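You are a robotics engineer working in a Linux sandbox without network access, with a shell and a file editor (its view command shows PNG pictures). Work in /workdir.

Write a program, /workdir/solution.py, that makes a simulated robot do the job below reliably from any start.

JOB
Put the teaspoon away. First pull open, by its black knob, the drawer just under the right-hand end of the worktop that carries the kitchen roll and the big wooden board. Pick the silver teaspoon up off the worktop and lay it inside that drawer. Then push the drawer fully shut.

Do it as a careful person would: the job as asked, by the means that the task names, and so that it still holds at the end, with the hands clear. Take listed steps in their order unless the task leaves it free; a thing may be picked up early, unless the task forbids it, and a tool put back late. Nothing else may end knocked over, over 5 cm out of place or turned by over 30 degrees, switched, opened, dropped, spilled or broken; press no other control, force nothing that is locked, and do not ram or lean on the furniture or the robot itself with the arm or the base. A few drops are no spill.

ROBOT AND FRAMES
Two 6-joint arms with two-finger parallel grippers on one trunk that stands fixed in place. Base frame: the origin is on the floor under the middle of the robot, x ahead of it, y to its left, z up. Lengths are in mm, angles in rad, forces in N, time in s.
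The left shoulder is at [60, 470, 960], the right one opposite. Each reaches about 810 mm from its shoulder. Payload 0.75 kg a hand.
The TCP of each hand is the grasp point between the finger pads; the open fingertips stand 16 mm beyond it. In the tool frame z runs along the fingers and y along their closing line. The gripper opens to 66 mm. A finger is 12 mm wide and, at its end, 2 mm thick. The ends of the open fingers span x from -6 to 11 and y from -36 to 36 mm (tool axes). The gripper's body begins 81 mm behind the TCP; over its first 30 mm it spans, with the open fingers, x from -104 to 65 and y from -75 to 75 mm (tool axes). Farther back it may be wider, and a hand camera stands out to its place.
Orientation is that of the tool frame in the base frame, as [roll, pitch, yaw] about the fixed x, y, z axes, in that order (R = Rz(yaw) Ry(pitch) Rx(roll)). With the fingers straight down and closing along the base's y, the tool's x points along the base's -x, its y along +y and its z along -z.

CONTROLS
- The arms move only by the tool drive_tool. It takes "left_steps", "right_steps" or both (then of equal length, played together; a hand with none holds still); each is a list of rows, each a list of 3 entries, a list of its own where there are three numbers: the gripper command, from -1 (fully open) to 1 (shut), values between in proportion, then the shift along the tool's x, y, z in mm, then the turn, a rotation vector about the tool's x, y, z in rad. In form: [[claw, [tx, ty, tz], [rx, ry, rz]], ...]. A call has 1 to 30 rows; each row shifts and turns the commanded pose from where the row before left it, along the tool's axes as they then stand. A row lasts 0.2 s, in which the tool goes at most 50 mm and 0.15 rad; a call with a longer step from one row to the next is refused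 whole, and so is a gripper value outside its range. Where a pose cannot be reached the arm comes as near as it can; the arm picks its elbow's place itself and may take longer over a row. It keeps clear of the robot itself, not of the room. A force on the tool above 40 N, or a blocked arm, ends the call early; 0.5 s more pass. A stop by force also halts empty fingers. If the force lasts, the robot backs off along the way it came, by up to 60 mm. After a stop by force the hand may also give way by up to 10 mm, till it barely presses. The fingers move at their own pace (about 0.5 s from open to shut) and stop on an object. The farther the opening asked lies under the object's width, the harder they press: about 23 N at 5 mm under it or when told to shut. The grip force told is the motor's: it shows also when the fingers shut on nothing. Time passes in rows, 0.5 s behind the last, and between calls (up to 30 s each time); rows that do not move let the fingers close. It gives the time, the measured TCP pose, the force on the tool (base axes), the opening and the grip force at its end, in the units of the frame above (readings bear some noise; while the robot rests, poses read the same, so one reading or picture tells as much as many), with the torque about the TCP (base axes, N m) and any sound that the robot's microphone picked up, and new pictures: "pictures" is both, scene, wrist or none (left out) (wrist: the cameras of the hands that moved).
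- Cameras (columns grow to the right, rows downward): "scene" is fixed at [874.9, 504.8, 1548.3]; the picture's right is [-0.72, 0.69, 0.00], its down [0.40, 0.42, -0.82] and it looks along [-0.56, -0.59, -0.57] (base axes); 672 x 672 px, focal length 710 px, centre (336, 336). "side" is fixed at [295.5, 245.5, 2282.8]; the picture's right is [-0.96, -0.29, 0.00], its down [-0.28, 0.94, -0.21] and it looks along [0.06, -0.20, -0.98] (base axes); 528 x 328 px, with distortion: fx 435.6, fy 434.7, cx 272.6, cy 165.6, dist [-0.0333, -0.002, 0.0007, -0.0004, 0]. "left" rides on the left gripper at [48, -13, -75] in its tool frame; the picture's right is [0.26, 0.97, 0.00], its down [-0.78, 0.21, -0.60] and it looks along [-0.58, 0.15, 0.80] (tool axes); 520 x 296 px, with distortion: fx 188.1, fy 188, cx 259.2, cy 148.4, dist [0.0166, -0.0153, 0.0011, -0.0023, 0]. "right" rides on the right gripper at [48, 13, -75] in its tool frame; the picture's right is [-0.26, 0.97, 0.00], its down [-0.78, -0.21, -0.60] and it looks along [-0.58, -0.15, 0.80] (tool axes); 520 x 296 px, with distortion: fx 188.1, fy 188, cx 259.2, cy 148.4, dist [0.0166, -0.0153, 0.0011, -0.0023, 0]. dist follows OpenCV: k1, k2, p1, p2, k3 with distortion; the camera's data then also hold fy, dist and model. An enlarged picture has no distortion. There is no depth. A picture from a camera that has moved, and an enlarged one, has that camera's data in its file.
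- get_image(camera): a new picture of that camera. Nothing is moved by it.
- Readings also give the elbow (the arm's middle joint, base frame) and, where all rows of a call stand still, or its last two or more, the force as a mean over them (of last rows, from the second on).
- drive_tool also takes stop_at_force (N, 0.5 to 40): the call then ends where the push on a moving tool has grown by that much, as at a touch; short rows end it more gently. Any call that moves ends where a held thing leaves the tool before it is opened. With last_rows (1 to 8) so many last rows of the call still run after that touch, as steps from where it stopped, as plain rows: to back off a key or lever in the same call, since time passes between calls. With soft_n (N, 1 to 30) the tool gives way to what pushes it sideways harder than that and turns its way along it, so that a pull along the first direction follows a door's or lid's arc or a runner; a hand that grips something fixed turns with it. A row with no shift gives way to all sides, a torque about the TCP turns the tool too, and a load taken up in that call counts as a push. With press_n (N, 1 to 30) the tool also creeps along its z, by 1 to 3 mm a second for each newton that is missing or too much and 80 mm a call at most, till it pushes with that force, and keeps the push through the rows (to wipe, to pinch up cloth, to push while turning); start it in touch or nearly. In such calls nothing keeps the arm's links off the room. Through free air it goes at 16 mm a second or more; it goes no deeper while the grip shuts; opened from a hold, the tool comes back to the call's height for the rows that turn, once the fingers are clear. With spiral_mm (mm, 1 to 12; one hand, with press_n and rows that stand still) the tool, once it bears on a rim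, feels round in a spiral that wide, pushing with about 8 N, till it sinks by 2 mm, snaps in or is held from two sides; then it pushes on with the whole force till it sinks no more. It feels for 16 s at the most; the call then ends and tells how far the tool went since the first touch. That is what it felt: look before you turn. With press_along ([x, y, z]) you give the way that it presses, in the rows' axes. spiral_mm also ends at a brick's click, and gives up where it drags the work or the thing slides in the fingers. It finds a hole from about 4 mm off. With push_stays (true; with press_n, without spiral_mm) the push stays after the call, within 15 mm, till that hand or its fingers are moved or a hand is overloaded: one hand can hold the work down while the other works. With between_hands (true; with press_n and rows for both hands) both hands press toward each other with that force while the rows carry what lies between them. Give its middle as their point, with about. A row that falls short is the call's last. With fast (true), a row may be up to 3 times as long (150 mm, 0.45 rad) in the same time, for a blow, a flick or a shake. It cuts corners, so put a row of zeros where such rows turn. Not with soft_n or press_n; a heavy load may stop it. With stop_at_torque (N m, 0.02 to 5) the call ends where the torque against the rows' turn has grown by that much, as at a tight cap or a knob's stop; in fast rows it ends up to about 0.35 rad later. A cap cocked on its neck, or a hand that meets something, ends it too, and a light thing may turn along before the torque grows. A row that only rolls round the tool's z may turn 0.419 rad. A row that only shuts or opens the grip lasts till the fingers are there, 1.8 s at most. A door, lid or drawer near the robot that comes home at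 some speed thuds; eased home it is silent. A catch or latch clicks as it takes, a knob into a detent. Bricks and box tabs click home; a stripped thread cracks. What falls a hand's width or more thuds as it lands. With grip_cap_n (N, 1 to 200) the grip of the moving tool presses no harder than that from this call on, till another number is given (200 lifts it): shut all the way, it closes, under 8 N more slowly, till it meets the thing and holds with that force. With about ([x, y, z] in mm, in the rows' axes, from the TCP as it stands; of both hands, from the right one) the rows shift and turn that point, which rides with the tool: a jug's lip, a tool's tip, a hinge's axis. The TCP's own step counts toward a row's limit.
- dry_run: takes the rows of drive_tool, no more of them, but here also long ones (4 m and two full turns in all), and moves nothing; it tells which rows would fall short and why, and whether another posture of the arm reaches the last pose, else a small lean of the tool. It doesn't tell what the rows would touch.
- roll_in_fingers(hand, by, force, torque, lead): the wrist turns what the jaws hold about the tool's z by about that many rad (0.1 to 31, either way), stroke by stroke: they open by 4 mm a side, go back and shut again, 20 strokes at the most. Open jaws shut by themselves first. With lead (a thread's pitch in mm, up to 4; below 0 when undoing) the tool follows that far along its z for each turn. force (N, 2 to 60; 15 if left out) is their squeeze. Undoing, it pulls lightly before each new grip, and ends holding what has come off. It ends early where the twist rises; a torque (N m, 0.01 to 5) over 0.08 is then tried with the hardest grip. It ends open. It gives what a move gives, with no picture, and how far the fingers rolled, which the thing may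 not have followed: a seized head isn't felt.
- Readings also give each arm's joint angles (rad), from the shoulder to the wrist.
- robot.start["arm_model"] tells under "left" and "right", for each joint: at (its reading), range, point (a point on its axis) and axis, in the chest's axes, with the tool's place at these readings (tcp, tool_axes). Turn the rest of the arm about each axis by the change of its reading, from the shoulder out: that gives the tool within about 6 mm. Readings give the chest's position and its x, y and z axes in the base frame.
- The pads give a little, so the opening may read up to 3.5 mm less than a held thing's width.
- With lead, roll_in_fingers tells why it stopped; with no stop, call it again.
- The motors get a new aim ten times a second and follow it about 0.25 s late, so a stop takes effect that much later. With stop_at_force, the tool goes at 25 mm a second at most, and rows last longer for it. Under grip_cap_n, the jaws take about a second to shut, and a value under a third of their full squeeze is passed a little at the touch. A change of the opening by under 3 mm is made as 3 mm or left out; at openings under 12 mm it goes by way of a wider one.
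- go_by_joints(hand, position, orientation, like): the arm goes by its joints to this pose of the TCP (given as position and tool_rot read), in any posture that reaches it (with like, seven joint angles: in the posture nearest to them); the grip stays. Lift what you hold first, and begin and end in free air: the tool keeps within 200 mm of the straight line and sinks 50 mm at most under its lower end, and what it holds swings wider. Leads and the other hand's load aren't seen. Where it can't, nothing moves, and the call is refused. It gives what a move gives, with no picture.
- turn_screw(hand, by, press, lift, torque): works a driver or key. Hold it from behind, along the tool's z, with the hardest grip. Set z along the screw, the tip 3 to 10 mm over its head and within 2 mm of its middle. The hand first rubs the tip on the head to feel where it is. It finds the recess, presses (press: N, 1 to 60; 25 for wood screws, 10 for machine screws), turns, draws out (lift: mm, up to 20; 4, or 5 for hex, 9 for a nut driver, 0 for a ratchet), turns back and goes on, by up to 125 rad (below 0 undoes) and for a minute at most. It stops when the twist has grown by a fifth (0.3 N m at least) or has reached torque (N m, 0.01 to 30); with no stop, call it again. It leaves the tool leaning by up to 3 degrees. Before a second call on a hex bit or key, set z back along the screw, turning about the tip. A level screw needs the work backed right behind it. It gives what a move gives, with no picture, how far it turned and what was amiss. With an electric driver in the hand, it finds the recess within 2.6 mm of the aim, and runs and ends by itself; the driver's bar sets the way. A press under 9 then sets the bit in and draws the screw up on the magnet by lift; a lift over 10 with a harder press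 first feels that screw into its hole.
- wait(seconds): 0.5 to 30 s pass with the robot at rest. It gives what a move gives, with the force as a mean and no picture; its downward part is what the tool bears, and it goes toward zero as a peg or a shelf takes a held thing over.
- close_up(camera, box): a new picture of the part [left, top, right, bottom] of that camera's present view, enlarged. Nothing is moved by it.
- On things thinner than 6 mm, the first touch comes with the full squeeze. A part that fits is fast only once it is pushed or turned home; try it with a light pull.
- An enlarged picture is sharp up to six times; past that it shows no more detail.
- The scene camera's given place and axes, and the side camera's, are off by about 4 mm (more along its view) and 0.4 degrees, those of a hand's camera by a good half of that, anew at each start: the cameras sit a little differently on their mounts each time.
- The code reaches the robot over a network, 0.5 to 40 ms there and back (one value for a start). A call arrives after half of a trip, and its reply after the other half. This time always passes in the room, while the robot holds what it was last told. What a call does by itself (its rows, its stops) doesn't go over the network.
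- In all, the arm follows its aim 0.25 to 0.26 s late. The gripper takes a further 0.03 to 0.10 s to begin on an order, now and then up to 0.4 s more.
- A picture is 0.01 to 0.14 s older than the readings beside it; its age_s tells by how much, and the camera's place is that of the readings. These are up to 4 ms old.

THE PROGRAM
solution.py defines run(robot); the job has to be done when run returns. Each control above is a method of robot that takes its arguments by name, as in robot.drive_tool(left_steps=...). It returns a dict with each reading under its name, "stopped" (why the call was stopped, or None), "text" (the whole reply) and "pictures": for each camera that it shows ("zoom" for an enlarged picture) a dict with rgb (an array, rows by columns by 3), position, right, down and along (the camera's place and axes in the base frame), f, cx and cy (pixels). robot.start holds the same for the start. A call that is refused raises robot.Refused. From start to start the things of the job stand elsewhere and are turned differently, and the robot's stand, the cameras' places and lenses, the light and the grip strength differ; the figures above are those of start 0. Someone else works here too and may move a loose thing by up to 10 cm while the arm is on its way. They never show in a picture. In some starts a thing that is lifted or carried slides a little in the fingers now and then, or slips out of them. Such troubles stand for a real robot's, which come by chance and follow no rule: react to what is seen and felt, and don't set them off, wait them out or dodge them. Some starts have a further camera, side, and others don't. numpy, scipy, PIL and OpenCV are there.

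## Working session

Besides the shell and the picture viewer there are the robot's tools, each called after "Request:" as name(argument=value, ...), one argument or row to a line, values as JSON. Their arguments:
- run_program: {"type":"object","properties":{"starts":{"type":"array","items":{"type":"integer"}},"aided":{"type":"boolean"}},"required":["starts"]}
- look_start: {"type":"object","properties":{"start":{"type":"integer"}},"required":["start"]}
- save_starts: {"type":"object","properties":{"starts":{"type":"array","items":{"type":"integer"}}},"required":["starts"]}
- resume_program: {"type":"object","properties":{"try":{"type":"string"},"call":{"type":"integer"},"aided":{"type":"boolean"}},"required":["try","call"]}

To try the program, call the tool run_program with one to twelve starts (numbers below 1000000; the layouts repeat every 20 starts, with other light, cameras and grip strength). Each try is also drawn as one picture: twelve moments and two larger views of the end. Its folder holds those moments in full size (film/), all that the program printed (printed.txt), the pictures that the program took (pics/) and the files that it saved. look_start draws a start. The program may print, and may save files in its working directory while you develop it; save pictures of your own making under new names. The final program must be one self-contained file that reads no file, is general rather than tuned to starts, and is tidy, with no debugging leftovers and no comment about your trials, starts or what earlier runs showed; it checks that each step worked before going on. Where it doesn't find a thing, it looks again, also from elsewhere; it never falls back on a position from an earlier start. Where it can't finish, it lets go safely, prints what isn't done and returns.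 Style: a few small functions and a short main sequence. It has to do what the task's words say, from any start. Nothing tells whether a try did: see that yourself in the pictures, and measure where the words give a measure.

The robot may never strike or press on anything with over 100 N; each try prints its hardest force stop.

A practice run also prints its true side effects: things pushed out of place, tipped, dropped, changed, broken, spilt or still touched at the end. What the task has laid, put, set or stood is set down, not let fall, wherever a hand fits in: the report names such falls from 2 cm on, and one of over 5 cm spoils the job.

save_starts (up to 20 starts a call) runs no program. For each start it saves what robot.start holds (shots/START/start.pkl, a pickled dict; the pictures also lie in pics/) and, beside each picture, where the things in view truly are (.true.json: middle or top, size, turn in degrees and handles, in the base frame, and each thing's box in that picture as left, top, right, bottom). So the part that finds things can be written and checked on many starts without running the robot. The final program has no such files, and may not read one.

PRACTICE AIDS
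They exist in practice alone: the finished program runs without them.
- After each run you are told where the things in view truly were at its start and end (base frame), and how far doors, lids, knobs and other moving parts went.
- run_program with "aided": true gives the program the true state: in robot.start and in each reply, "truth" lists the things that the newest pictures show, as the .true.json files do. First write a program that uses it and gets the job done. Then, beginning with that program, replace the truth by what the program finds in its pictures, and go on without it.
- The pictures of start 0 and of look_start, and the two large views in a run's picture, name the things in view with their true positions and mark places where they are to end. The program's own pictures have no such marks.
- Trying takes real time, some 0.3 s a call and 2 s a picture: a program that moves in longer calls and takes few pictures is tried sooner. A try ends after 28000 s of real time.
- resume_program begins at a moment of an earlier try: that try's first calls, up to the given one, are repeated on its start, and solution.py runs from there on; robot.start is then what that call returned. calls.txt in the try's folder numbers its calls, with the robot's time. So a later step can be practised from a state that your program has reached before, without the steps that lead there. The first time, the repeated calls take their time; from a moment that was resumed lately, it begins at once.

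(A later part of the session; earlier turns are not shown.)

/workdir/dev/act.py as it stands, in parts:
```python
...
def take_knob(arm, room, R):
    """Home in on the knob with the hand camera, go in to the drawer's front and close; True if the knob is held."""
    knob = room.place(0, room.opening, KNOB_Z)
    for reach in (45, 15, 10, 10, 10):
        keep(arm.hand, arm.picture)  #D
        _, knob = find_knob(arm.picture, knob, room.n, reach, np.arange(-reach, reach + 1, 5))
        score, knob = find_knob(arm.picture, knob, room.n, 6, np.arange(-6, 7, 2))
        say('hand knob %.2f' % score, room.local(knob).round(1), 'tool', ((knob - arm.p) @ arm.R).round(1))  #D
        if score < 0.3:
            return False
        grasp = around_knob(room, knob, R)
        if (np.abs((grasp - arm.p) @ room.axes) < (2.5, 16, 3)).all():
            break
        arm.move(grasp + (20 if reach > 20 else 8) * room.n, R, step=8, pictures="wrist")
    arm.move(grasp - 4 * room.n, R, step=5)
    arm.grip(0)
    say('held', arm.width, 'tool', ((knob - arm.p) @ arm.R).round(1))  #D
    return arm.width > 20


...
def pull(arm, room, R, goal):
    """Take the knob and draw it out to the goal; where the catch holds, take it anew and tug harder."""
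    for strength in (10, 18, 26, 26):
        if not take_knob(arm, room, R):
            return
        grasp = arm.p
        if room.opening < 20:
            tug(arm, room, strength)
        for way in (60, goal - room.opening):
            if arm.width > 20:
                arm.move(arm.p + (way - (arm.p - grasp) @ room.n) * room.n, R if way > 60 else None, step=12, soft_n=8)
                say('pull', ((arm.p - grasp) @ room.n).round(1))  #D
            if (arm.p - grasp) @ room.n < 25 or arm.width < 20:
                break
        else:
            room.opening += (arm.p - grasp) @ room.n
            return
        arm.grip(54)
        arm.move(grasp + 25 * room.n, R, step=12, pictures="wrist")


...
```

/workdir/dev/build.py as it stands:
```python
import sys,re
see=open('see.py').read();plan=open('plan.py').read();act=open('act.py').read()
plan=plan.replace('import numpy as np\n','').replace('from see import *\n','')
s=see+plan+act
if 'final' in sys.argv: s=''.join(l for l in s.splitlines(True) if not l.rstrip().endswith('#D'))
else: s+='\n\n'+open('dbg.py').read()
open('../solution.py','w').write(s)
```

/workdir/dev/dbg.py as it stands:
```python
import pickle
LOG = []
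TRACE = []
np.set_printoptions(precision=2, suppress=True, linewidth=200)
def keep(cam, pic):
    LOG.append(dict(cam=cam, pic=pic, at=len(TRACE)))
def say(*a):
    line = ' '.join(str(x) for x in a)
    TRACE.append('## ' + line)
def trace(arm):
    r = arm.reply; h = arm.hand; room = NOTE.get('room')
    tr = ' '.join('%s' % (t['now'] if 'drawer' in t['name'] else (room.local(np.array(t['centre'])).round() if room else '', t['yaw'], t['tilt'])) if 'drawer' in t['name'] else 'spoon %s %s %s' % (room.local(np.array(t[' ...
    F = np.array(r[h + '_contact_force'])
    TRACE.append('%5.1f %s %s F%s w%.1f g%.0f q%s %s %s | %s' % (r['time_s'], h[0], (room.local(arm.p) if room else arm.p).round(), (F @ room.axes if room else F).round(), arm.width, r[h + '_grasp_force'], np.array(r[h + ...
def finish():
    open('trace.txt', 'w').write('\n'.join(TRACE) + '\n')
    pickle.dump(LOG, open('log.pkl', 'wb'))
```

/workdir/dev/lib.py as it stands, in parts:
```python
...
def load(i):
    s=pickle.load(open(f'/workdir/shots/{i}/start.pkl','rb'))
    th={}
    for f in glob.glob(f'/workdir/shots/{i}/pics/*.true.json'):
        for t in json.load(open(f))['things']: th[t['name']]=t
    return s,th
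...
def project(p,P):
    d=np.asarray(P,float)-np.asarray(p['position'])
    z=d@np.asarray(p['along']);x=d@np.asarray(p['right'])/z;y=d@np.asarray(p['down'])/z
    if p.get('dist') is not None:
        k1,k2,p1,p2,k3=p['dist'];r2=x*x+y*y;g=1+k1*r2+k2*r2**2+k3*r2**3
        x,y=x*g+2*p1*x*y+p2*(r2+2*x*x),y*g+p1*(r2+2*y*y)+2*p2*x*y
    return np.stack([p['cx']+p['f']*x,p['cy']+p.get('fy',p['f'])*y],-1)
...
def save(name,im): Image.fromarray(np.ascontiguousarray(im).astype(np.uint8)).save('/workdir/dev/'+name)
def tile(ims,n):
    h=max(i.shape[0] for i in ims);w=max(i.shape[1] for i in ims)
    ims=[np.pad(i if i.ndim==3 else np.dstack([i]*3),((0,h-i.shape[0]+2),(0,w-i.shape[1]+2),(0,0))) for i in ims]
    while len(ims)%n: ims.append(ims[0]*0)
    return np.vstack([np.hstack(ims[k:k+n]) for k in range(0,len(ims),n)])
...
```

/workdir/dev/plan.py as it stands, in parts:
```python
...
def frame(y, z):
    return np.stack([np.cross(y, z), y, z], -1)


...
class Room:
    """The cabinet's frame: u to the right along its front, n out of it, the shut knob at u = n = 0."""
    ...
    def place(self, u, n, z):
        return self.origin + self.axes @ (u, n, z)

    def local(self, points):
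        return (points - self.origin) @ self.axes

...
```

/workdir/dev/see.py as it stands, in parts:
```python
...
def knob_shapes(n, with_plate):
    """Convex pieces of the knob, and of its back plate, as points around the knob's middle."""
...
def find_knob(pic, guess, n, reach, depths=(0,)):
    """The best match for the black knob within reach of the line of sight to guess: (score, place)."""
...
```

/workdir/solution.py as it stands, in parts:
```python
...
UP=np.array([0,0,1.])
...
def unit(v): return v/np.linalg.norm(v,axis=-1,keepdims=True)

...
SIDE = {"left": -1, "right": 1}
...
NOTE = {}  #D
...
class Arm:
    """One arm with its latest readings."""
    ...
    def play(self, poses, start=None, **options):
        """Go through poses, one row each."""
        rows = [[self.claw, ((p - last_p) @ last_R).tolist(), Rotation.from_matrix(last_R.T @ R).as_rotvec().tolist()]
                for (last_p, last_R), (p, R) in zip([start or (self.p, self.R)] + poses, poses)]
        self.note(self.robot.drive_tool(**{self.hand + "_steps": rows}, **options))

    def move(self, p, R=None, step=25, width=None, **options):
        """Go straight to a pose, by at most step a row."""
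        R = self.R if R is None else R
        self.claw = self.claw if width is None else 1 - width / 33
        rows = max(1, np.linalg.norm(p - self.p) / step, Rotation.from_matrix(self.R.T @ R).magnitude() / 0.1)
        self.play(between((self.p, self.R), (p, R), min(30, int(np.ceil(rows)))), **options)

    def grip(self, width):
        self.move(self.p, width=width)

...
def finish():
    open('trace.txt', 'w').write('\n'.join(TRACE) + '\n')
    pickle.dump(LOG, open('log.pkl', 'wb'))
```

```bash
cd /workdir/runs/028_start0; cut -c1-230 trace.txt | head -90
```

```text
  0.0 l [ 274.   97. 1116.] F[-0.  0. -0.] w66.0 g0 q[1.05 0.3  0.98 0.   1.88 1.05]   | 0.0 spoon  12.0 0
  0.0 r [ 302. -743. 1066.] F[ 0. -0.  1.] w66.0 g0 q[-0.84  0.04  1.5   0.    1.64 -0.84]   | 0.0 spoon  12.0 0
  0.8 l [ 273.   98. 1120.] F[ 3. -4. -4.] w66.0 g0 q[1.05 0.29 0.98 0.   1.88 1.05]   | 0.0 spoon  12.0 0
  1.9 r [ 287. -726. 1124.] F[ 8. -8.  4.] w66.0 g0 q[-0.84 -0.12  1.5   0.    1.64 -0.84]   | 0.0 spoon  12.0 0
  3.6 l [ 261.  444. 1108.] F[ 9. -3.  9.] w66.0 g0 q[ 0.12 -0.49  1.88  0.    1.77 -0.  ]   | 0.0 spoon  12.0 0
  5.4 l [ 201.  613. 1107.] F[4. 2. 5.] w66.0 g0 q[-0.79 -0.5   1.89  0.    1.77  0.  ]   | 0.0 spoon  12.0 0
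  6.7 r [ 202. -617. 1107.] F[ 7. -8.  6.] w66.0 g0 q[-0.8  -0.49  1.88  0.    1.76 -0.01]   | 0.0 spoon  12.0 0
## scene knob 0.52 [ -0.8   0.3 785. ]
## stroke right 0->158 slack 20 [-36.  18.]
 10.9 r [ 462.   -1. 1107.] F[-7. -8.  7.] w66.0 g0 q[ 0.09 -0.49  1.88  0.    1.77 -0.  ]   | 0.0 spoon [ 25. -39. 917.] 12.0 0
 13.0 r [  78.   70. 1156.] F[18. -3. -5.] w66.0 g0 q[ 1.    0.29  1.31 -1.22  1.19 -0.52]   | 0.0 spoon [ 25. -39. 917.] 12.0 0
 16.5 r [ 33.  67. 808.] F[15. -2.  7.] w54.1 g0 q[ 0.98  0.94  1.45 -1.67  1.04  0.37]   | 0.0 spoon [ 25. -39. 917.] 12.0 0
 17.2 r [ 33.  66. 807.] F[ 7. -1.  6.] w54.1 g0 q[ 0.98  0.94  1.45 -1.68  1.05  0.39]   | 0.0 spoon [ 25. -39. 917.] 12.0 0
## hand knob 0.47 [-34.    3.  788.2] tool [-12.2 -15.8  91.9]
 20.1 r [-26.  29. 790.] F[21. -1.  9.] w54.1 g0 q[ 0.89  1.14  1.08 -1.63  0.97  0.18]   | 0.0 spoon [ 25. -39. 917.] 12.0 0
## hand knob 0.38 [-27.9   3.3 788. ] tool [15.   0.7 21.3]
 21.1 r [-22.  16. 779.] F[-15.   3.  -6.] w54.1 g0 q[ 0.86  1.14  1.11 -1.64  0.94  0.19]   | 0.0 spoon [ 25. -39. 917.] 12.0 0
## hand knob 0.46 [-28.2   4.5 786.9] tool [  6.6 -10.4  10. ]
 22.2 r [-20.  16. 776.] F[-23.  -0. -14.] w54.1 g0 q[ 0.86  1.14  1.12 -1.65  0.94  0.2 ]   | 0.0 spoon [ 25. -39. 917.] 12.0 0
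## hand knob 0.47 [-28.9   5.6 788. ] tool [  5.  -14.7   9.5]
 23.2 r [-22.  18. 790.] F[-17.   0. -10.] w54.1 g0 q[ 0.87  1.12  1.12 -1.65  0.96  0.2 ]   | 0.0 spoon [ 25. -39. 917.] 12.0 0
## hand knob 0.47 [-28.8   4.9 788.6] tool [ 3.  -2.1 14.8]
 24.5 r [-23.  14. 791.] F[-6.  5. -8.] w53.9 g0 q[ 0.86  1.11  1.12 -1.66  0.94  0.2 ]   | -0.0 spoon [ 25. -39. 917.] 12.0 0
 25.8 r [-21.  14. 787.] F[ 8.  2. -2.] w26.2 g23 q[ 0.86  1.11  1.13 -1.64  0.94  0.21]   | -0.0 spoon [ 25. -39. 917.] 12.0 0
## held 26.2 tool [ 0.9 -5.8 10.3]
 27.3 r [-21.  15. 788.] F[ 26. -23.   0.] w26.4 g23 q[ 0.88  1.19  1.   -1.57  1.06  0.12]   | 1.6 spoon [ 25. -39. 917.] 12.0 0
## lean -0.12 1.4
 28.5 r [-19.  26. 787.] F[ 8. -5.  2.] w26.7 g23 q[ 0.85  1.04  1.29 -1.8   0.82  0.36]  STOP stopped in row 2 (right hand): the force on the tool passed its limit at 40 N (the readings are from after the | 8.6 spoon [ 25. -39. 9
## tug 10 12.2
 29.8 r [-18.  19. 788.] F[-18. -30.  -1.] w26.9 g23 q[ 0.85  1.06  1.24 -1.74  0.87  0.31] click  | 2.5 spoon [ 25. -39. 917.] 12.0 0
## pull 5.7
 30.7 r [-20.  69. 786.] F[-5.  0. -1.] w53.7 g0 q[ 0.94  1.06  1.24 -1.71  0.89  0.3 ]   | 0.0 spoon [ 25. -39. 917.] 12.0 0
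 31.9 r [-21.  41. 793.] F[21. -3.  9.] w53.7 g0 q[ 0.91  1.11  1.13 -1.63  0.98  0.21]   | 0.0 spoon [ 25. -39. 917.] 12.0 0
## hand knob 0.35 [-28.9   3.3 788.5] tool [17.6  0.  34.4]
 33.1 r [-22.  27. 792.] F[21. -0.  9.] w53.7 g0 q[ 0.89  1.12  1.11 -1.63  0.98  0.19]   | 0.0 spoon [ 25. -39. 917.] 12.0 0
## hand knob 0.41 [-28.8   3.4 787.9] tool [ 8.6  0.2 23.4]
 34.2 r [-24.  16. 791.] F[13.  0.  6.] w53.7 g0 q[ 0.86  1.12  1.11 -1.64  0.95  0.19]   | 0.0 spoon [ 25. -39. 917.] 12.0 0
## hand knob 0.45 [-26.9   4.3 788. ] tool [ 4.4  1.1 11.4]
 35.0 r [-23.  16. 789.] F[-9.  1. -0.] w53.7 g0 q[ 0.86  1.12  1.12 -1.66  0.95  0.2 ]   | 0.0 spoon [ 25. -39. 917.] 12.0 0
## hand knob 0.48 [-27.    4.9 787.5] tool [ 3.6 -0.7 11.3]
 36.4 r [-20.  13. 783.] F[-15.   4.  -5.] w53.9 g0 q[ 0.86  1.12  1.14 -1.68  0.94  0.21]   | -0.0 spoon [ 25. -39. 917.] 12.0 0
 37.3 r [-22.  13. 786.] F[-13.   3.  -1.] w26.0 g23 q[ 0.85  1.12  1.15 -1.69  0.93  0.22]   | -0.0 spoon [ 25. -39. 917.] 12.0 0
## held 26.0 tool [ 2.4 -3.6  8.3]
 38.9 r [-22.  14. 787.] F[ 13. -24.   3.] w26.4 g23 q[ 0.88  1.19  1.01 -1.6   1.06  0.14]   | 1.7 spoon [ 25. -39. 917.] 12.0 0
## lean -0.12 1.8
 40.0 r [-19.  40. 786.] F[20.  2.  6.] w26.7 g23 q[ 0.88  1.05  1.28 -1.8   0.85  0.35]  STOP stopped in row 2 (right hand): the force on the tool passed its limit at 44 N (the readings are from after the | 23.6 spoon [ 25. -39. 
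## tug 18 27.2
 41.2 r [-19.  45. 787.] F[14. -8.  4.] w26.5 g23 q[ 0.9   1.07  1.24 -1.74  0.89  0.31]   | 29.3 spoon [ 25. -39. 917.] 12.0 0
## pull 32.1
 44.0 r [-18. 160. 787.] F[ 30. -15.   8.] w26.5 g22 q[ 1.13  1.23  0.88 -1.43  1.19  0.07]   | 147.0 spoon [ 25. -39. 917.] 12.0 0
## pull 147.4
 44.9 r [-19. 175. 790.] F[21. -8.  8.] w53.6 g0 q[ 1.15  1.23  0.87 -1.43  1.19  0.06]   | 147.0 spoon [ 25. -39. 917.] 12.0 0
 46.5 r [ 13. 236. 787.] F[-25.  13. -14.] w53.6 g0 q[ 1.27  1.23  0.9  -1.37  1.29  0.07]   | 147.0 spoon [ 25. -39. 917.] 12.0 0
 50.4 r [  57.  230. 1167.] F[-6.  2. -4.] w53.6 g0 q[ 1.3   0.62  0.76 -1.25  1.52 -0.62]   | 147.0 spoon [ 25. -39. 917.] 12.0 0
 52.5 r [ 442.   24. 1107.] F[-10.  -5.   5.] w53.6 g0 q[ 0.26 -0.49  1.88 -0.01  1.76 -0.  ]   | 147.0 spoon [ 25. -39. 917.] 12.0 0
 54.4 r [ 620.  -72. 1106.] F[-1. -2. -1.] w53.6 g0 q[-0.8  -0.5   1.89  0.    1.77 -0.  ]   | 147.0 spoon [ 25. -39. 917.] 12.0 0
## scene knob 0.60 [ -0.9 146.9 785. ]
## stroke left 147->285 slack 31 [33. 15.]
 58.2 l [-206.  671. 1107.] F[-4. -1.  2.] w66.0 g0 q[-0.13 -0.5   1.89  0.    1.77 -0.  ]   | 147.0 spoon [ 25. -39. 917.] 12.0 0
 61.0 l [ -36.  259. 1152.] F[ 3. 16. -6.] w66.0 g0 q[0.54 0.1  1.63 1.33 0.81 2.81]   | 147.0 spoon [ 25. -39. 917.] 12.0 0
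 64.5 l [-31. 216. 803.] F[ 3. 13.  8.] w54.1 g0 q[0.57 0.86 1.72 2.13 0.94 1.69]   | 147.0 spoon [ 25. -39. 917.] 12.0 0
 65.2 l [-31. 215. 803.] F[2. 8. 8.] w54.1 g0 q[0.57 0.87 1.72 2.15 0.96 1.66]   | 147.0 spoon [ 25. -39. 917.] 12.0 0
## hand knob 0.27 [-10.  126.9 794.7] tool [33.   0.8 84.5]
 66.3 l [-31. 215. 803.] F[1. 7. 6.] w54.1 g0 q[0.57 0.87 1.72 2.15 0.96 1.66]   | 147.0 spoon [ 25. -39. 917.] 12.0 0
 67.8 l [-60. 280. 802.] F[ -3. -13. -12.] w54.1 g0 q[0.46 0.78 1.96 2.1  1.08 1.56]   | 147.0 spoon [ 25. -39. 917.] 12.0 0
 71.5 l [ -58.  325. 1176.] F[ 2.  0. -9.] w54.1 g0 q[ 0.42 -0.1   1.8   1.35  0.94  2.79]   | 147.0 spoon [ 25. -39. 917.] 12.0 0
 74.3 l [-214.  678. 1107.] F[-8. -8.  7.] w54.1 g0 q[-0.19 -0.49  1.88  0.01  1.76  0.  ]   | 147.0 spoon [ 25. -39. 917.] 12.0 0
 75.7 l [-247.  795. 1106.] F[-5. -2.  4.] w54.1 g0 q[-0.79 -0.5   1.89  0.    1.77  0.  ]   | 147.0 spoon [ 25. -39. 917.] 12.0 0
## scene knob 0.60 [ -0.8 147.  785. ]
## stroke left 147->285 slack 31 [33. 15.]
 79.6 l [-207.  671. 1107.] F[-6. -2.  3.] w54.1 g0 q[-0.13 -0.49  1.88  0.    1.77 -0.  ]   | 147.0 spoon [ 25. -39. 917.] 12.0 0
 82.3 l [ -36.  259. 1151.] F[ 3. 16. -6.] w54.1 g0 q[0.54 0.1  1.63 1.33 0.81 2.81]   | 147.0 spoon [ 25. -39. 917.] 12.0 0
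 85.9 l [-30. 215. 804.] F[ 2. 13.  8.] w54.1 g0 q[0.58 0.85 1.72 2.14 0.94 1.68]   | 147.0 spoon [ 25. -39. 917.] 12.0 0
 86.6 l [-30. 216. 802.] F[ 4. 13.  9.] w54.1 g0 q[0.57 0.87 1.72 2.14 0.96 1.67]   | 147.0 spoon [ 25. -39. 917.] 12.0 0
## hand knob 0.27 [-11.9 128.3 794.6] tool [35.4  1.4 82.3]
 87.6 l [-30. 216. 801.] F[ 4. 13.  9.] w54.1 g0 q[0.57 0.87 1.72 2.14 0.96 1.67]   | 147.0 spoon [ 25. -39. 917.] 12.0 0
 89.1 l [-60. 280. 802.] F[ -3. -13. -12.] w54.1 g0 q[0.46 0.79 1.95 2.09 1.08 1.57]   | 147.0 spoon [ 25. -39. 917.] 12.0 0
 92.9 l [ -59.  326. 1173.] F[ 3.  0. -9.] w54.1 g0 q[ 0.41 -0.09  1.8   1.35  0.94  2.79]   | 147.0 spoon [ 25. -39. 917.] 12.0 0
 95.6 l [-214.  678. 1108.] F[-9. -7.  8.] w54.1 g0 q[-0.19 -0.49  1.88  0.01  1.77  0.01]   | 147.0 spoon [ 25. -39. 917.] 12.0 0
 97.0 l [-248.  795. 1107.] F[-7. -0.  5.] w54.1 g0 q[-0.79 -0.5   1.89  0.    1.77  0.  ]   | 147.0 spoon [ 25. -39. 917.] 12.0 0
## scene knob 0.60 [ -0.8 147.1 785. ]
## stroke left 147->285 slack 31 [33. 15.]
100.6 l [-207.  670. 1107.] F[-5. -2.  3.] w54.1 g0 q[-0.14 -0.49  1.88  0.    1.77 -0.  ]   | 147.0 spoon [ 25. -39. 917.] 12.0 0
103.4 l [ -36.  259. 1152.] F[ 2. 17. -6.] w54.1 g0 q[0.54 0.1  1.62 1.33 0.82 2.81]   | 147.0 spoon [ 25. -39. 917.] 12.0 0
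106.9 l [-29. 215. 804.] F[ 3. 14.  9.] w54.1 g0 q[0.58 0.85 1.73 2.15 0.94 1.68]   | 147.0 spoon [ 25. -39. 917.] 12.0 0
107.6 l [-31. 216. 801.] F[ 4. 14.  9.] w54.1 g0 q[0.57 0.87 1.72 2.15 0.96 1.66]   | 147.0 spoon [ 25. -39. 917.] 12.0 0
## hand knob 0.27 [-11.9 128.5 794.6] tool [35.5  1.4 82.7]
108.6 l [-31. 216. 802.] F[ 4. 12.  8.] w54.1 g0 q[0.57 0.87 1.72 2.15 0.97 1.66]   | 147.0 spoon [ 25. -39. 917.] 12.0 0
110.2 l [-61. 279. 802.] F[ -4. -12. -11.] w54.1 g0 q[0.46 0.79 1.95 2.1  1.08 1.57]   | 147.0 spoon [ 25. -39. 917.] 12.0 0
113.9 l [ -59.  328. 1173.] F[ 2.  1. -9.] w54.1 g0 q[ 0.41 -0.1   1.81  1.36  0.94  2.77]   | 147.0 spoon [ 25. -39. 917.] 12.0 0
```

```bash
cd /workdir/dev; cat > v.py <<'E'
import sys
from lib import *
L=pickle.load(open(glob.glob('/workdir/runs/%s*/log.pkl'%sys.argv[1])[0],'rb'))
if len(sys.argv)==2: print([(i,l['cam'],l['at']) for i,l in enumerate(L)])
else:
    ims=[L[int(i)]['pic']['rgb'] for i in sys.argv[2].split(',')]
    w=int(sys.argv[3]) if len(sys.argv)>3 else 520
    ims=[cv2.resize(i,(w,int(w*i.shape[0]/i.shape[1])),interpolation=cv2.INTER_AREA) for i in ims]
    save('a.png',tile(ims,min(len(ims),max(1,1100//w))))
E
python3 v.py 028; python3 v.py 028 2,3,12,11
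```

```text
[(0, 'scene', 7), (1, 'scene', 7), (2, 'right', 13), (3, 'right', 15), (4, 'right', 17), (5, 'right', 19), (6, 'right', 21), (7, 'right', 33), (8, 'right', 35), (9, 'right', 37), (10, 'right', 39), (11, 'scene', 56), (12, 'left', 62), (13, 'scene', 68), (14, 'left', 74), (15, 'scene', 80), (16, 'left', 86), (17, 'scene', 92), (18, 'left', 98), (19, 'scene', 104), (20, 'left', 110), (21, 'scene', 116)]
```

View /workdir/dev/a.png

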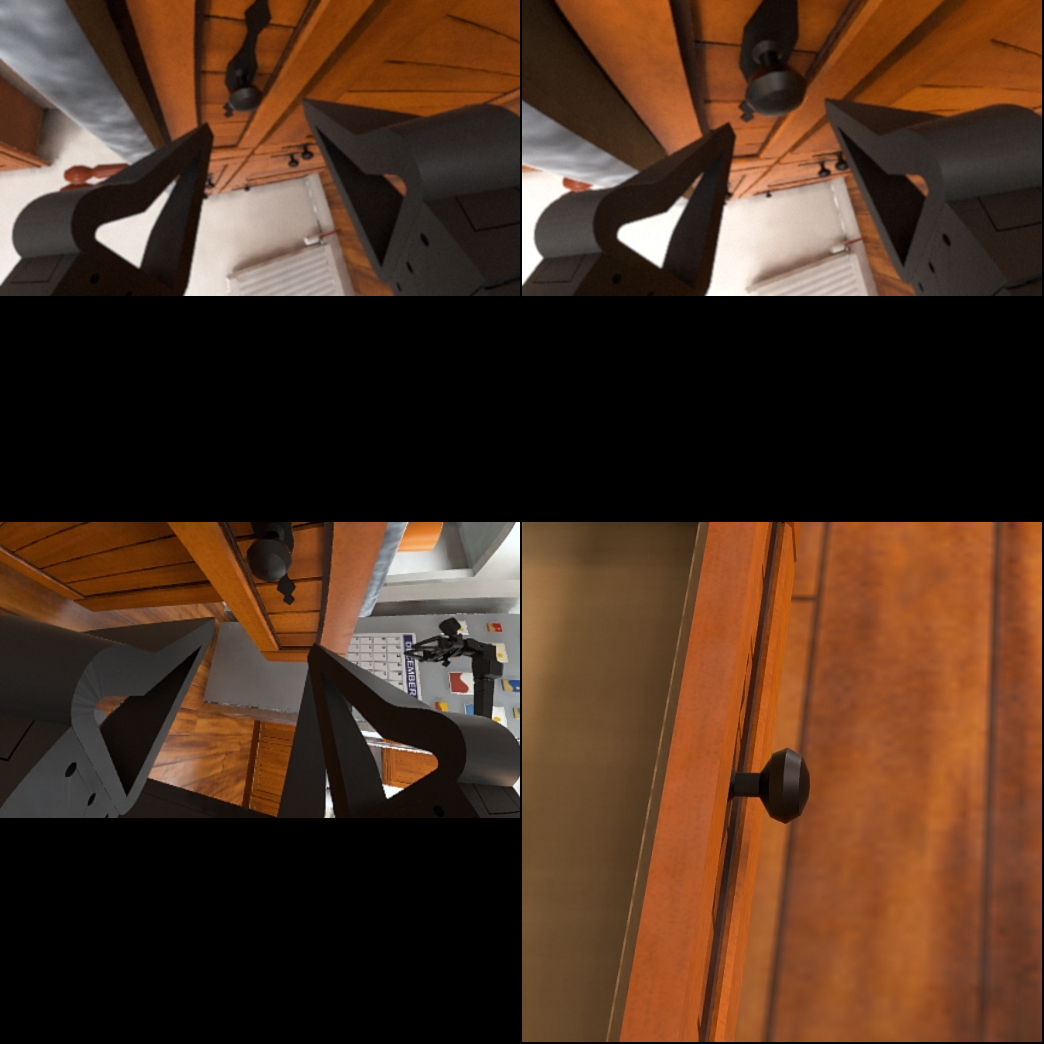

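```bash
cd /workdir/dev; cat > t23.py <<'E'
from lib import *
import lib
from plan import *
s,th=load(0);k,n,u=lib.frame(th);room=Room(k,n)
L=pickle.load(open('/workdir/runs/028_start0/log.pkl','rb'))
pic=L[12]['pic'];g=room.place(0,147,785)
print(room.local(pic['position']),project(pic,g),np.linalg.norm(g-pic['position']))
ims=[]
for d in range(-70,31,10):
    sc,p=find_knob(pic,g,n,45,[d,d+.01]);print(d,round(sc,2),room.local(p).round(),project(pic,p).round())
    if d in(-50,-30,-10,10):
        im=cv2.resize(pic['rgb'],None,fx=4,fy=4,interpolation=cv2.INTER_CUBIC)
        for piece in knob_shapes(n,True):
            cv2.polylines(im,[cv2.convexHull(np.int32(project(pic,piece+p)*4))],True,(0,255,0))
        ims.append(im[:450,850:1350])
save('a.png',tile(ims,2))
E
python3 t23.py
```

```text
[-103.59  247.7   828.1 ] [255.35  63.69] 150.7618167766746
-70 0.13 [-53. 185. 819.] [292.  31.]
-60 0.16 [-54. 176. 804.] [257.  17.]
-50 0.17 [-47. 168. 803.] [259.  20.]
-40 0.18 [-36. 164. 800.] [261.  36.]
-30 0.19 [-29. 157. 799.] [263.  37.]
-20 0.21 [-22. 151. 797.] [265.  40.]
-10 0.24 [-14. 144. 796.] [267.  42.]
0 0.26 [ -8. 136. 794.] [268.  42.]
10 0.27 [ -1. 129. 793.] [269.  43.]
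20 0.26 [  7. 123. 792.] [270.  45.]
30 0.25 [ 13. 115. 790.] [270.  44.]
```

View /workdir/dev/a.png

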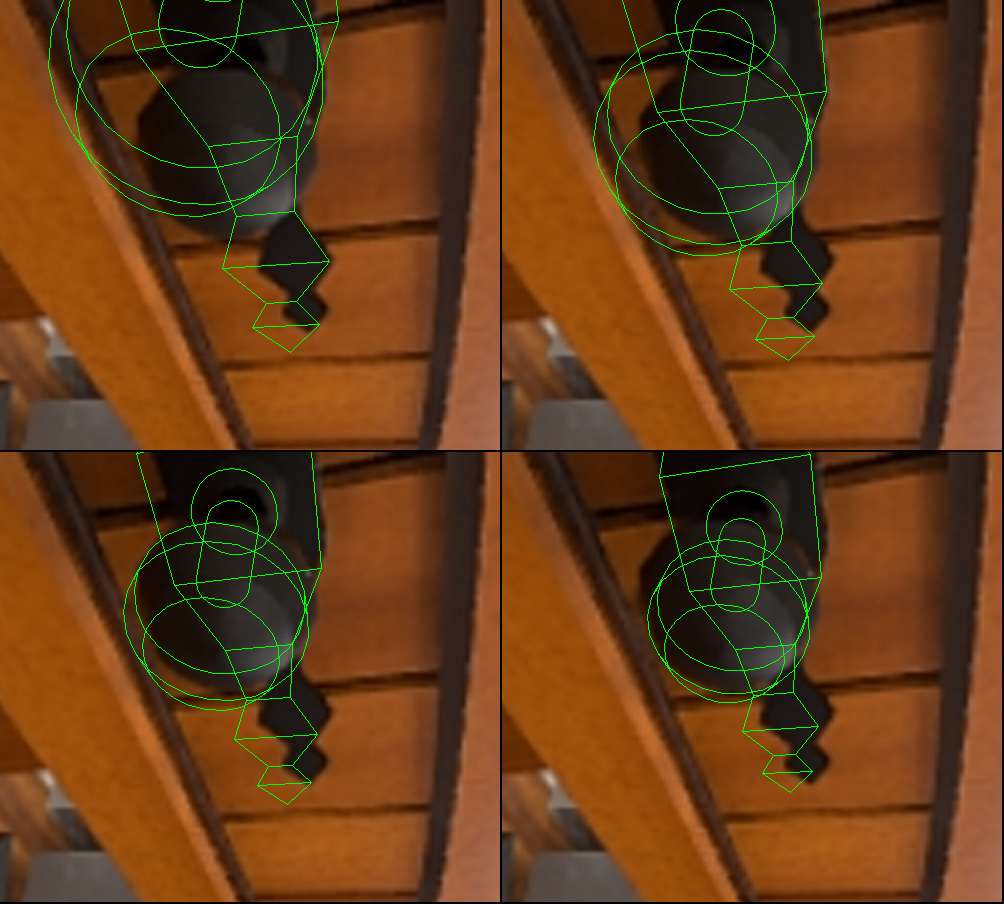

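```bash
cd /workdir/dev; sed -i 's/        if score < 0.3:/        if score < 0.2:/; s/for strength in (10, 18, 26, 26)/for strength in (16, 22, 28, 28)/' act.py; python3 build.py
cat > tr.sh <<'E'
#!/bin/bash
# usage: tr.sh RUN FROMTIME TOTIME
f=$(ls -d /workdir/runs/$1*/ | head -1)trace.txt
awk -v a=${2:-0} -v b=${3:-9999} '/^##/{if(t>=a&&t<=b)print;next}{t=$1;if(t>=a&&t<=b)print}' $f | sed -E 's/stopped in row ([0-9]+) \((left|right) hand\)://; s/\(the readings.*\|/|/; s/ +/ /g; s/\. / /g; s/\.\]/]/g; s/\[ /[/g' | cut -c1-${4:-200}
E
chmod +x tr.sh
```

```text
(no output)
```

Request:
run_program(
  starts=[0],
  aided=true,
)

```text
start 0: the program ran to its end; ended at 187 s after 105 calls; force stops 2, the hardest at 48 N; side effects: teaspoon was let fall 4 cm into its place; picture: runs/029_start0/film.png
truly, at the start (base frame, mm): cutlery drawer middle [745.0, -272.0, 763.0], slid to 0.0 (shut 0.0, open 410.0); teaspoon middle [598.0, -169.0, 917.0], turned 12.0 degrees; magnetic planner middle [-40.0, -988.0, 1070.0], turned 135.0 degrees
truly, at the end (base frame, mm): cutlery drawer middle [745.0, -272.0, 763.0], slid to 0.0 (shut 0.0, open 410.0); teaspoon middle [651.0, -284.0, 743.0], turned 43.0 degrees; toddler beaker middle [525.0, -355.0, 953.0], turned -135.0 degrees
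truly, parts that move: cutlery drawer slides from 0 (shut) to 410 (open) mm: 0 at the start, 0 to 282.6 on the way, 0 at the end; cereal cupboard door turns from 0 (shut) to 100 (open) degrees: 0 at the start, 0 to 0 on the way, 0 at the end
```

```bash
cd /workdir/dev; ./tr.sh 029 25 | grep -v '^[0-9. ]*[lr] \[[-0-9 ]* 110[0-9]\]' | sed 's/ spoon \[25 -39 917\] 12.0 0//'; python3 v.py 029
```

```text
 25.7 r [-25 14 792] F[-10 4 -11] w53.9 g0 q[0.86 1.11 1.12 -1.66 0.94 0.2 ] | -0.0
 27.0 r [-22 13 786] F[4 4 -2] w26.0 g23 q[0.86 1.11 1.13 -1.64 0.93 0.21] | -0.0
## held 26.0 tool [1.1 -4.9 9.2]
 28.6 r [-21 15 787] F[25 -23 0] w26.4 g23 q[0.88 1.19 0.99 -1.57 1.06 0.12] | 1.6
## lean -0.12 1.4
 29.7 r [-20 34 786] F[24 2 7] w26.5 g23 q[0.87 1.06 1.24 -1.74 0.86 0.31] STOP the force on the tool passed its limit at 42 N | 17.5
## tug 16 20.7
 31.0 r [-20 19 787] F[-11 -28 0] w26.5 g23 q[0.86 1.09 1.19 -1.7 0.9 0.28] | 2.5
## pull 5.7
 31.9 r [-22 61 787] F[-6 0 -1] w53.6 g0 q[0.93 1.09 1.19 -1.68 0.92 0.28] click | 0.0
 32.9 r [-21 41 792] F[21 -3 9] w53.6 g0 q[0.91 1.11 1.12 -1.62 0.98 0.2 ] | 0.0
## hand knob 0.36 [-29.7 2.6 788.4] tool [17.9 -1.5 34.9]
 34.1 r [-23 25 792] F[18 -1 8] w53.6 g0 q[0.88 1.12 1.11 -1.63 0.98 0.19] | 0.0
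## hand knob 0.42 [-29.5 2.7 787.8] tool [8 0.4 22.7]
 35.2 r [-26 16 791] F[-7 0 1] w53.6 g0 q[0.86 1.12 1.11 -1.66 0.95 0.2 ] | 0.0
## hand knob 0.45 [-27.7 4.3 787.3] tool [5.1 2.6 11.6]
 36.0 r [-22 16 786] F[-11 1 -1] w53.6 g0 q[0.86 1.12 1.12 -1.66 0.95 0.2 ] | 0.0
## hand knob 0.47 [-28 4.8 787.3] tool [4.1 -3.7 11.6]
 36.9 r [-21 17 784] F[-10 -0 -4] w53.6 g0 q[0.87 1.12 1.12 -1.64 0.95 0.2 ] | 0.0
## hand knob 0.47 [-28.2 5.4 787.3] tool [3.8 -6.6 12 ]
 37.7 r [-20 18 784] F[-19 0 -8] w53.6 g0 q[0.87 1.12 1.13 -1.65 0.95 0.21] | 0.0
 38.9 r [-21 14 786] F[-10 4 -10] w53.4 g0 q[0.86 1.12 1.13 -1.66 0.95 0.2 ] | -0.0
 39.8 r [-21 13 786] F[1 3 -2] w26.2 g23 q[0.86 1.12 1.13 -1.66 0.95 0.2 ] | -0.0
## held 26.2 tool [0.9 -4.3 9.3]
 41.3 r [-21 14 787] F[21 -22 -0] w26.5 g23 q[0.88 1.19 1 -1.58 1.06 0.12] | 1.7
## lean -0.11 1.5
 42.4 r [-19 35 787] F[24 2 7] w26.7 g23 q[0.88 1.07 1.23 -1.74 0.9 0.29] STOP the force on the tool passed its limit at 48 N | 19.7
## tug 22 22.5
 43.7 r [-19 49 787] F[15 -9 4] w26.5 g22 q[0.92 1.09 1.18 -1.68 0.95 0.26] | 34.2
## pull 36.3
 46.4 r [-18 161 788] F[27 -16 7] w26.5 g23 q[1.13 1.23 0.89 -1.44 1.19 0.08] | 147.3
## pull 147.7
 47.4 r [-18 175 790] F[12 -5 4] w53.6 g0 q[1.15 1.23 0.88 -1.44 1.19 0.08] | 147.4
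 48.9 r [14 235 787] F[-24 12 -13] w53.6 g0 q[1.27 1.22 0.92 -1.39 1.29 0.09] | 147.4
 52.6 r [55 234 1164] F[0 -2 -7] w53.6 g0 q[1.31 0.63 0.74 -1.25 1.53 -0.62] | 147.4
## scene knob 0.60 [-0.9 147.2 785 ]
## stroke left 147->285 slack 31 [33 15]
 63.0 l [-36 259 1151] F[3 16 -5] w66.0 g0 q[0.54 0.1 1.62 1.32 0.81 2.83] | 147.4
 66.6 l [-32 214 804] F[2 13 9] w54.1 g0 q[0.57 0.86 1.72 2.14 0.95 1.69] | 147.4
 67.3 l [-30 214 802] F[3 10 8] w54.1 g0 q[0.57 0.87 1.71 2.14 0.96 1.66] | 147.4
## hand knob 0.27 [-11.3 128.9 793.9] tool [33.6 0 81.4]
 69.8 l [-20 156 796] F[2 18 8] w54.1 g0 q[0.62 1 1.43 2.1 0.85 1.81] | 147.4
## hand knob 0.48 [-9.6 132.8 791.6] tool [4.5 0.8 24.8]
 70.8 l [-15 145 794] F[2 18 9] w54.1 g0 q[0.64 1.02 1.37 2.08 0.82 1.86] | 147.4
## hand knob 0.49 [-10.6 135.3 791.6] tool [2 -0.3 10.9]
 71.9 l [-15 138 794] F[2 25 11] w53.7 g0 q[0.64 1.04 1.33 2.05 0.81 1.89] | 142.9
 72.8 l [-16 138 791] F[1 22 9] w26.5 g23 q[0.64 1.04 1.32 2.05 0.81 1.9 ] | 142.7
## held 26.5 tool [-1.8 3.2 5 ]
 74.3 l [-17 191 791] F[-4 -22 -2] w26.4 g24 q[0.62 0.93 1.61 2.18 0.91 1.7 ] | 196.1
## pull 52.7
 76.5 l [-18 276 791] F[-3 -19 -2] w26.4 g23 q[0.57 0.81 1.98 2.25 1.07 1.49] | 282.0
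## pull 137.8
 77.4 l [-16 280 789] F[-2 -9 -5] w54.2 g0 q[0.57 0.81 1.98 2.24 1.07 1.47] | 282.6
 78.9 l [-41 344 798] F[-3 -10 -14] w54.2 g0 q[0.45 0.72 2.21 2.15 1.18 1.38] | 282.6
 82.4 l [-47 391 1161] F[2 -1 -9] w54.2 g0 q[0.37 -0.3 2.04 1.36 0.98 2.74] | 282.6
## scene knob 0.43 [-1.4 282.6 785 ]
## scene spoon 0.61 [592 -172 910] 12.0 beaker [216.09 -115.14]
## grasp right along -12 slack 40 lean,aside,skew,tilt,pitch [15 -15 0 1 15]
 98.5 r [87 -14 1122] F[23 5 -12] w53.6 g0 q[0.55 0.43 0.82 -0.07 1.44 0.34] | 282.6
100.0 r [57 -20 1004] F[28 8 -10] w65.5 g0 q[0.55 0.66 0.79 -0.08 1.43 0.35] | 282.6
100.8 r [57 -20 992] F[-9 -1 6] w65.5 g0 q[0.55 0.67 0.82 -0.08 1.41 0.35] | 282.6
## hand spoon 0.60 [601.7 -172.5 910 ] 12.0 tool [-17.7 -3.5 90 ]
103.2 r [45 -32 954] F[25 7 -4] w65.5 g0 q[0.54 0.74 0.81 -0.07 1.35 0.34] | 282.6
## hand spoon 0.59 [595 -171.6 912 ] 12.0 tool [-6.2 2.6 45.2]
105.2 r [42 -31 949] F[-7 -3 7] w31.5 g0 q[0.54 0.74 0.82 -0.08 1.32 0.34] | 282.6
108.0 r [38 -32 928] F[11 3 -4] w31.5 g0 q[0.54 0.76 0.86 -0.08 1.25 0.35] STOP the force on the tool changed by as much as was asked; the commanded pose now | 282.6
## down [2.1 -0.7 5.7]
108.9 r [38 -32 928] F[6 2 -0] w6.0 g23 q[0.54 0.76 0.86 -0.08 1.25 0.35] | 282.6 spoon [26 -41 917] 13.0 6
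109.6 r [38 -32 928] F[7 2 1] w6.0 g23 q[0.54 0.76 0.86 -0.08 1.25 0.35] | 282.6 spoon [26 -41 917] 13.0 6
111.1 r [45 -30 931] F[-6 -1 -7] w6.0 g23 q[0.54 0.76 0.85 -0.08 1.3 0.35] | 282.6 spoon [34 -39 921] 12.0 6
## lay u 80 turn 180 slack 46 h 50 in 0 turned 1.0 slack 32
112.4 r [46 -30 960] F[-0 0 -9] w6.0 g23 q[0.54 0.76 0.76 -0.08 1.4 0.34] | 282.6 spoon [34 -39 949] 12.0 6
114.9 r [80 128 967] F[-25 -1 2] w6.0 g23 q[0.79 0.47 1.24 -0.01 1.16 0 ] | 282.6 spoon [66 128 959] 45.0 5
115.6 r [82 130 962] F[-23 0 3] w6.0 g23 q[0.79 0.46 1.27 -0.01 1.15 0 ] | 282.6 spoon [68 130 954] 45.0 5
123.2 r [75 131 808] F[-4 -0 6] w6.0 g23 q[0.79 0.66 1.47 0 0.71 0 ] | 282.6 spoon [60 129 800] 44.0 6
124.7 r [81 131 793] F[10 0 -3] w6.0 g24 q[0.79 0.69 1.48 0 0.7 0 ] STOP the force on the tool changed by as much as was asked; the commanded pose now l | 282.6 spoon [66 129 785] 44.0 5
## touch [-0.7 1.5 40.8]
125.8 r [81 131 794] F[9 -1 -3] w29.9 g0 q[0.79 0.69 1.48 0 0.72 0 ] | 282.6 spoon [68 128 743] 43.0 1
127.8 r [83 132 830] F[1 1 -9] w29.9 g0 q[0.79 0.63 1.44 0 0.83 0 ] | 282.6 spoon [68 128 743] 43.0 0
130.1 r [84 131 960] F[-0 1 -9] w29.9 g0 q[0.79 0.46 1.28 -0.01 1.14 0.01] | 282.6 spoon [68 128 743] 43.0 0
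132.0 r [114 131 1132] F[0 1 -9] w29.9 g0 q[0.79 0.12 1.29 -0.01 1.13 0.01] | 282.6 spoon [68 128 743] 43.0 0
## stroke left 283->63 slack 20 [12 27]
140.3 l [-135 396 1172] F[-3 -2 7] w54.2 g0 q[0.27 -0.34 1.91 0.9 0.84 2.48] | 282.6 spoon [68 128 743] 43.0 0
143.8 l [-134 360 810] F[3 9 8] w0.0 g18 q[0.34 0.52 2.32 2.34 0.87 0.69] | 282.6 spoon [68 128 743] 43.0 0
144.6 l [-139 355 813] F[6 10 7] w0.0 g18 q[0.33 0.53 2.3 2.33 0.87 0.69] | 282.6 spoon [68 128 743] 43.0 0
146.1 l [-135 304 788] F[3 12 7] w0.0 g18 q[0.41 0.67 2.12 2.4 0.83 0.7 ] | 282.6 spoon [68 128 743] 43.0 0
150.7 l [-131 69 783] F[5 25 13] w0.0 g18 q[0.57 1.18 0.89 1.51 0.38 1.86] | 71.3 spoon [68 -81 743] 43.0 13
152.2 l [-139 139 789] F[-4 -20 -11] w0.0 g18 q[0.53 0.95 1.36 1.97 0.44 1.34] | 70.7 spoon [68 -81 743] 43.0 13
155.9 l [-136 179 1164] F[1 3 -10] w0.0 g18 q[0.5 0.36 1.08 0.64 0.78 2.85] | 70.7 spoon [68 -81 743] 43.0 13
## scene knob 0.55 [-0.4 70.4 785 ]
## stroke right 70->0 slack 21 [-24 21]
166.4 r [196 140 1160] F[12 -6 -5] w29.9 g0 q[1.27 0.12 1.51 -1.19 1.62 -0.61] | 70.7 spoon [68 -81 743] 43.0 13
169.9 r [151 142 813] F[12 -4 8] w0.0 g18 q[1.23 0.8 1.72 -1.34 1.29 0.23] | 70.7 spoon [68 -81 743] 43.0 13
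170.7 r [152 142 808] F[7 -3 6] w0.0 g18 q[1.23 0.81 1.72 -1.34 1.29 0.26] | 70.7 spoon [68 -81 743] 43.0 13
172.2 r [134 93 786] F[12 -3 8] w0.0 g18 q[1.1 0.86 1.7 -1.44 1.21 0.27] | 70.7 spoon [68 -81 743] 43.0 13
173.7 r [129 45 780] F[-9 9 -6] w0.0 g18 q[0.99 0.86 1.75 -1.58 1.14 0.31] | 34.6 spoon [68 -118 743] 43.0 13
178.0 r [130 11 774] F[-5 -0 -2] w0.0 g18 q[0.9 0.85 1.8 -1.69 1.06 0.34] click STOP the force on the tool changed by as much as was asked; the commanded pose now | 0.0 spoon [69 -158 743] 43.0 13
179.5 r [154 74 785] F[-11 2 -12] w0.0 g18 q[1.07 0.8 1.86 -1.54 1.14 0.33] | 0.0 spoon [69 -158 743] 43.0 13
183.1 r [197 84 1154] F[-1 -2 -8] w0.0 g18 q[1.13 0 1.67 -1.2 1.42 -0.65] | 0.0 spoon [69 -158 743] 43.0 13
## scene knob 0.52 [0 0 785]
[(0, 'scene', 7), (1, 'scene', 7), (2, 'right', 13), (3, 'right', 15), (4, 'right', 17), (5, 'right', 19), (6, 'right', 21), (7, 'right', 34), (8, 'right', 36), (9, 'right', 38), (10, 'right', 40), (11, 'right', 42), (12, 'scene', 60), (13, 'left', 66), (14, 'left', 68), (15, 'left', 70), (16, 'scene', 82), (17, 'scene', 83), (18, 'scene', 83), (19, 'scene', 83), (20, 'scene', 83), (21, 'right', 89), (22, 'right', 91), (23, 'right', 98), (24, 'right', 100), (25, 'right', 101), (26, 'right', 102), (27, 'right', 103), (28, 'right', 104), (29, 'right', 107), (30, 'scene', 121), (31, 'scene', 134)]
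```

View /workdir/runs/029_start0/film.png

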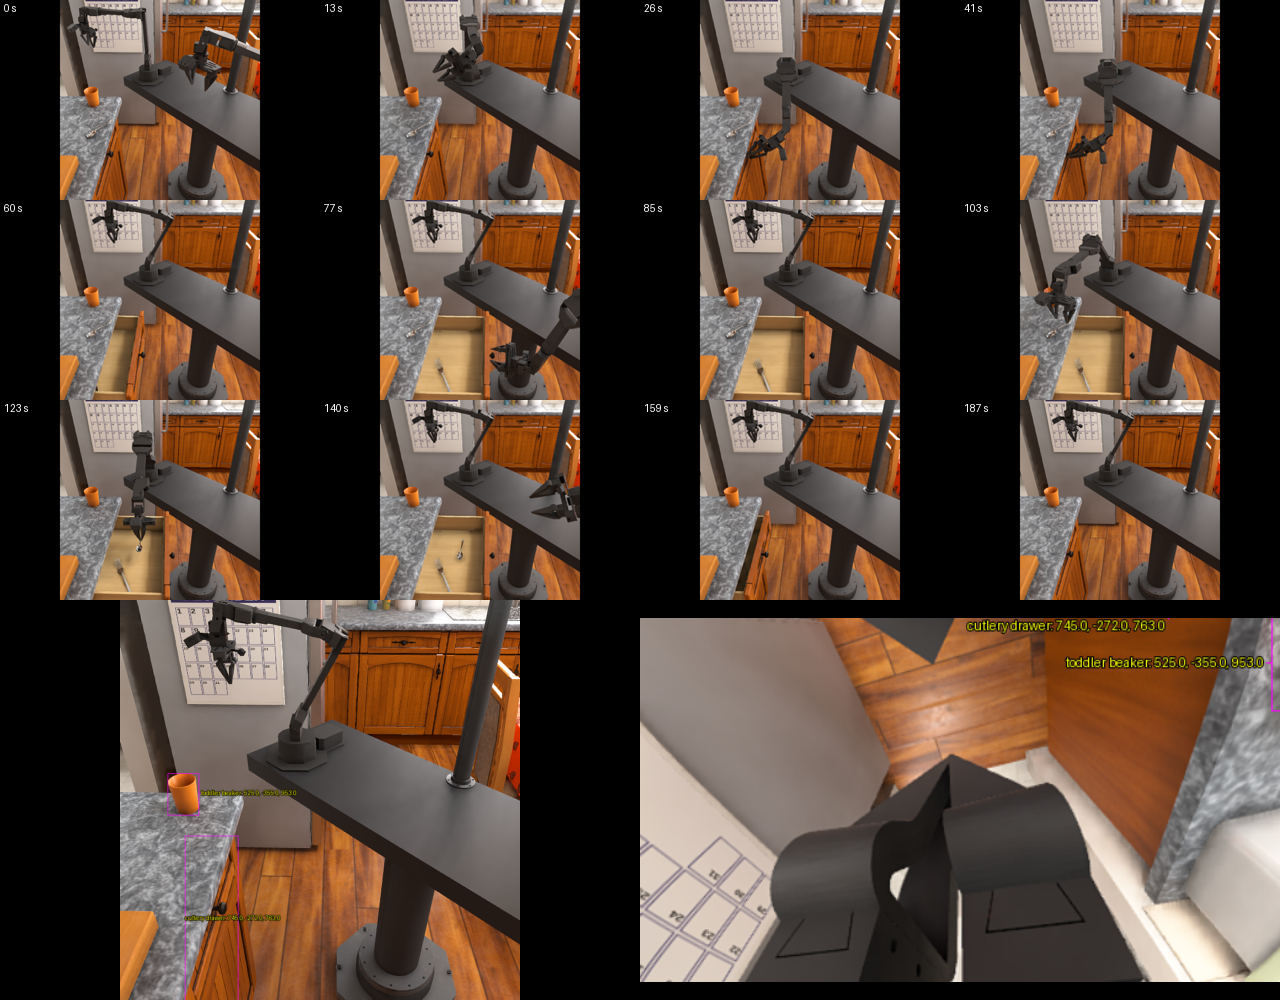

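```bash
cd /workdir/dev; python3 v.py 029 21,22,23,26,28,29 360; grep -n "changed by" /workdir/runs/029_start0/calls.txt | head -3 | cut -c1-400; sed -n 60,75p /workdir/runs/029_start0/calls.txt | cut -c1-150
```

```text
60 91.2 s close_up
61 96.6 s go_by_joints
62 98.5 s go_by_joints
63 100.0 s drive_tool
64 100.8 s drive_tool
65 100.8 s close_up
66 103.2 s drive_tool
67 103.2 s close_up
68 105.2 s drive_tool
69 108.0 s drive_tool
70 108.9 s drive_tool
71 109.6 s drive_tool
72 111.1 s drive_tool
73 112.4 s drive_tool
74 114.9 s drive_tool
75 115.6 s drive_tool
```

View /workdir/dev/a.png

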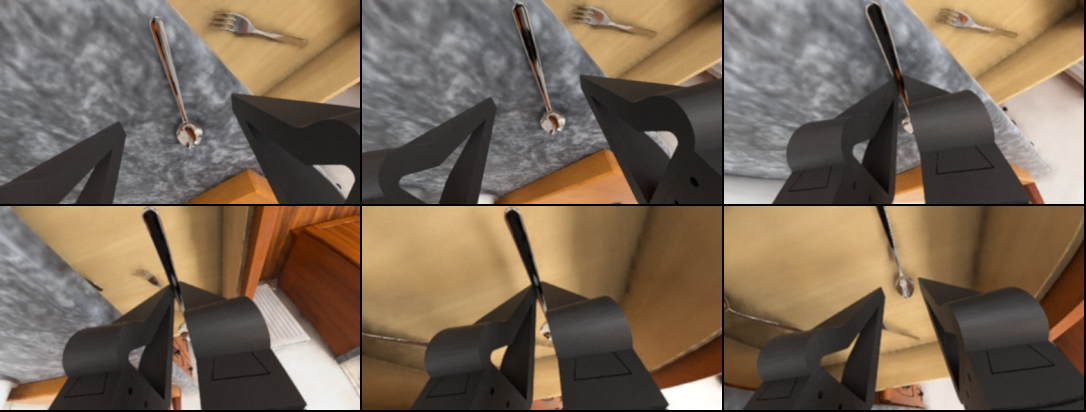

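```bash
cd /workdir/dev; cat > x3.py <<'E'

def run(robot):
    arms = {hand: Arm(robot, hand) for hand in SIDE}
    n=unit(np.array([-1,1,0.]));room=Room(np.array([593,-119,785.]),n);room.opening=282;NOTE['room']=room
    arm=arms['right'];arm.claw=1-32/33
    try:
        R=arm.R
        for k in range(3):
            arm.play([(arm.p,arm.R)]*3,press_n=3,press_along=(-UP@arm.R).tolist());print(arm.reply['text'][:420] if k==0 else '')
        arm.grip(0)
        arm.move(arm.p+45*UP,step=8)
        arm.move(room.place(60,129,960),R,step=18)
        arm.move(room.place(60,129,790),R,step=12)
        arm.move(room.place(60,129,790),R,step=12)
        for k in range(3):
            arm.play([(arm.p,arm.R)]*3,press_n=3,press_along=(-UP@arm.R).tolist());print(arm.reply['text'][:420] if k==0 else '')
        arm.grip(30)
        arm.move(arm.p+60*UP,step=8)
    finally: finish()
E
python3 build.py; cat x3.py >> ../solution.py
```

```text
(no output)
```

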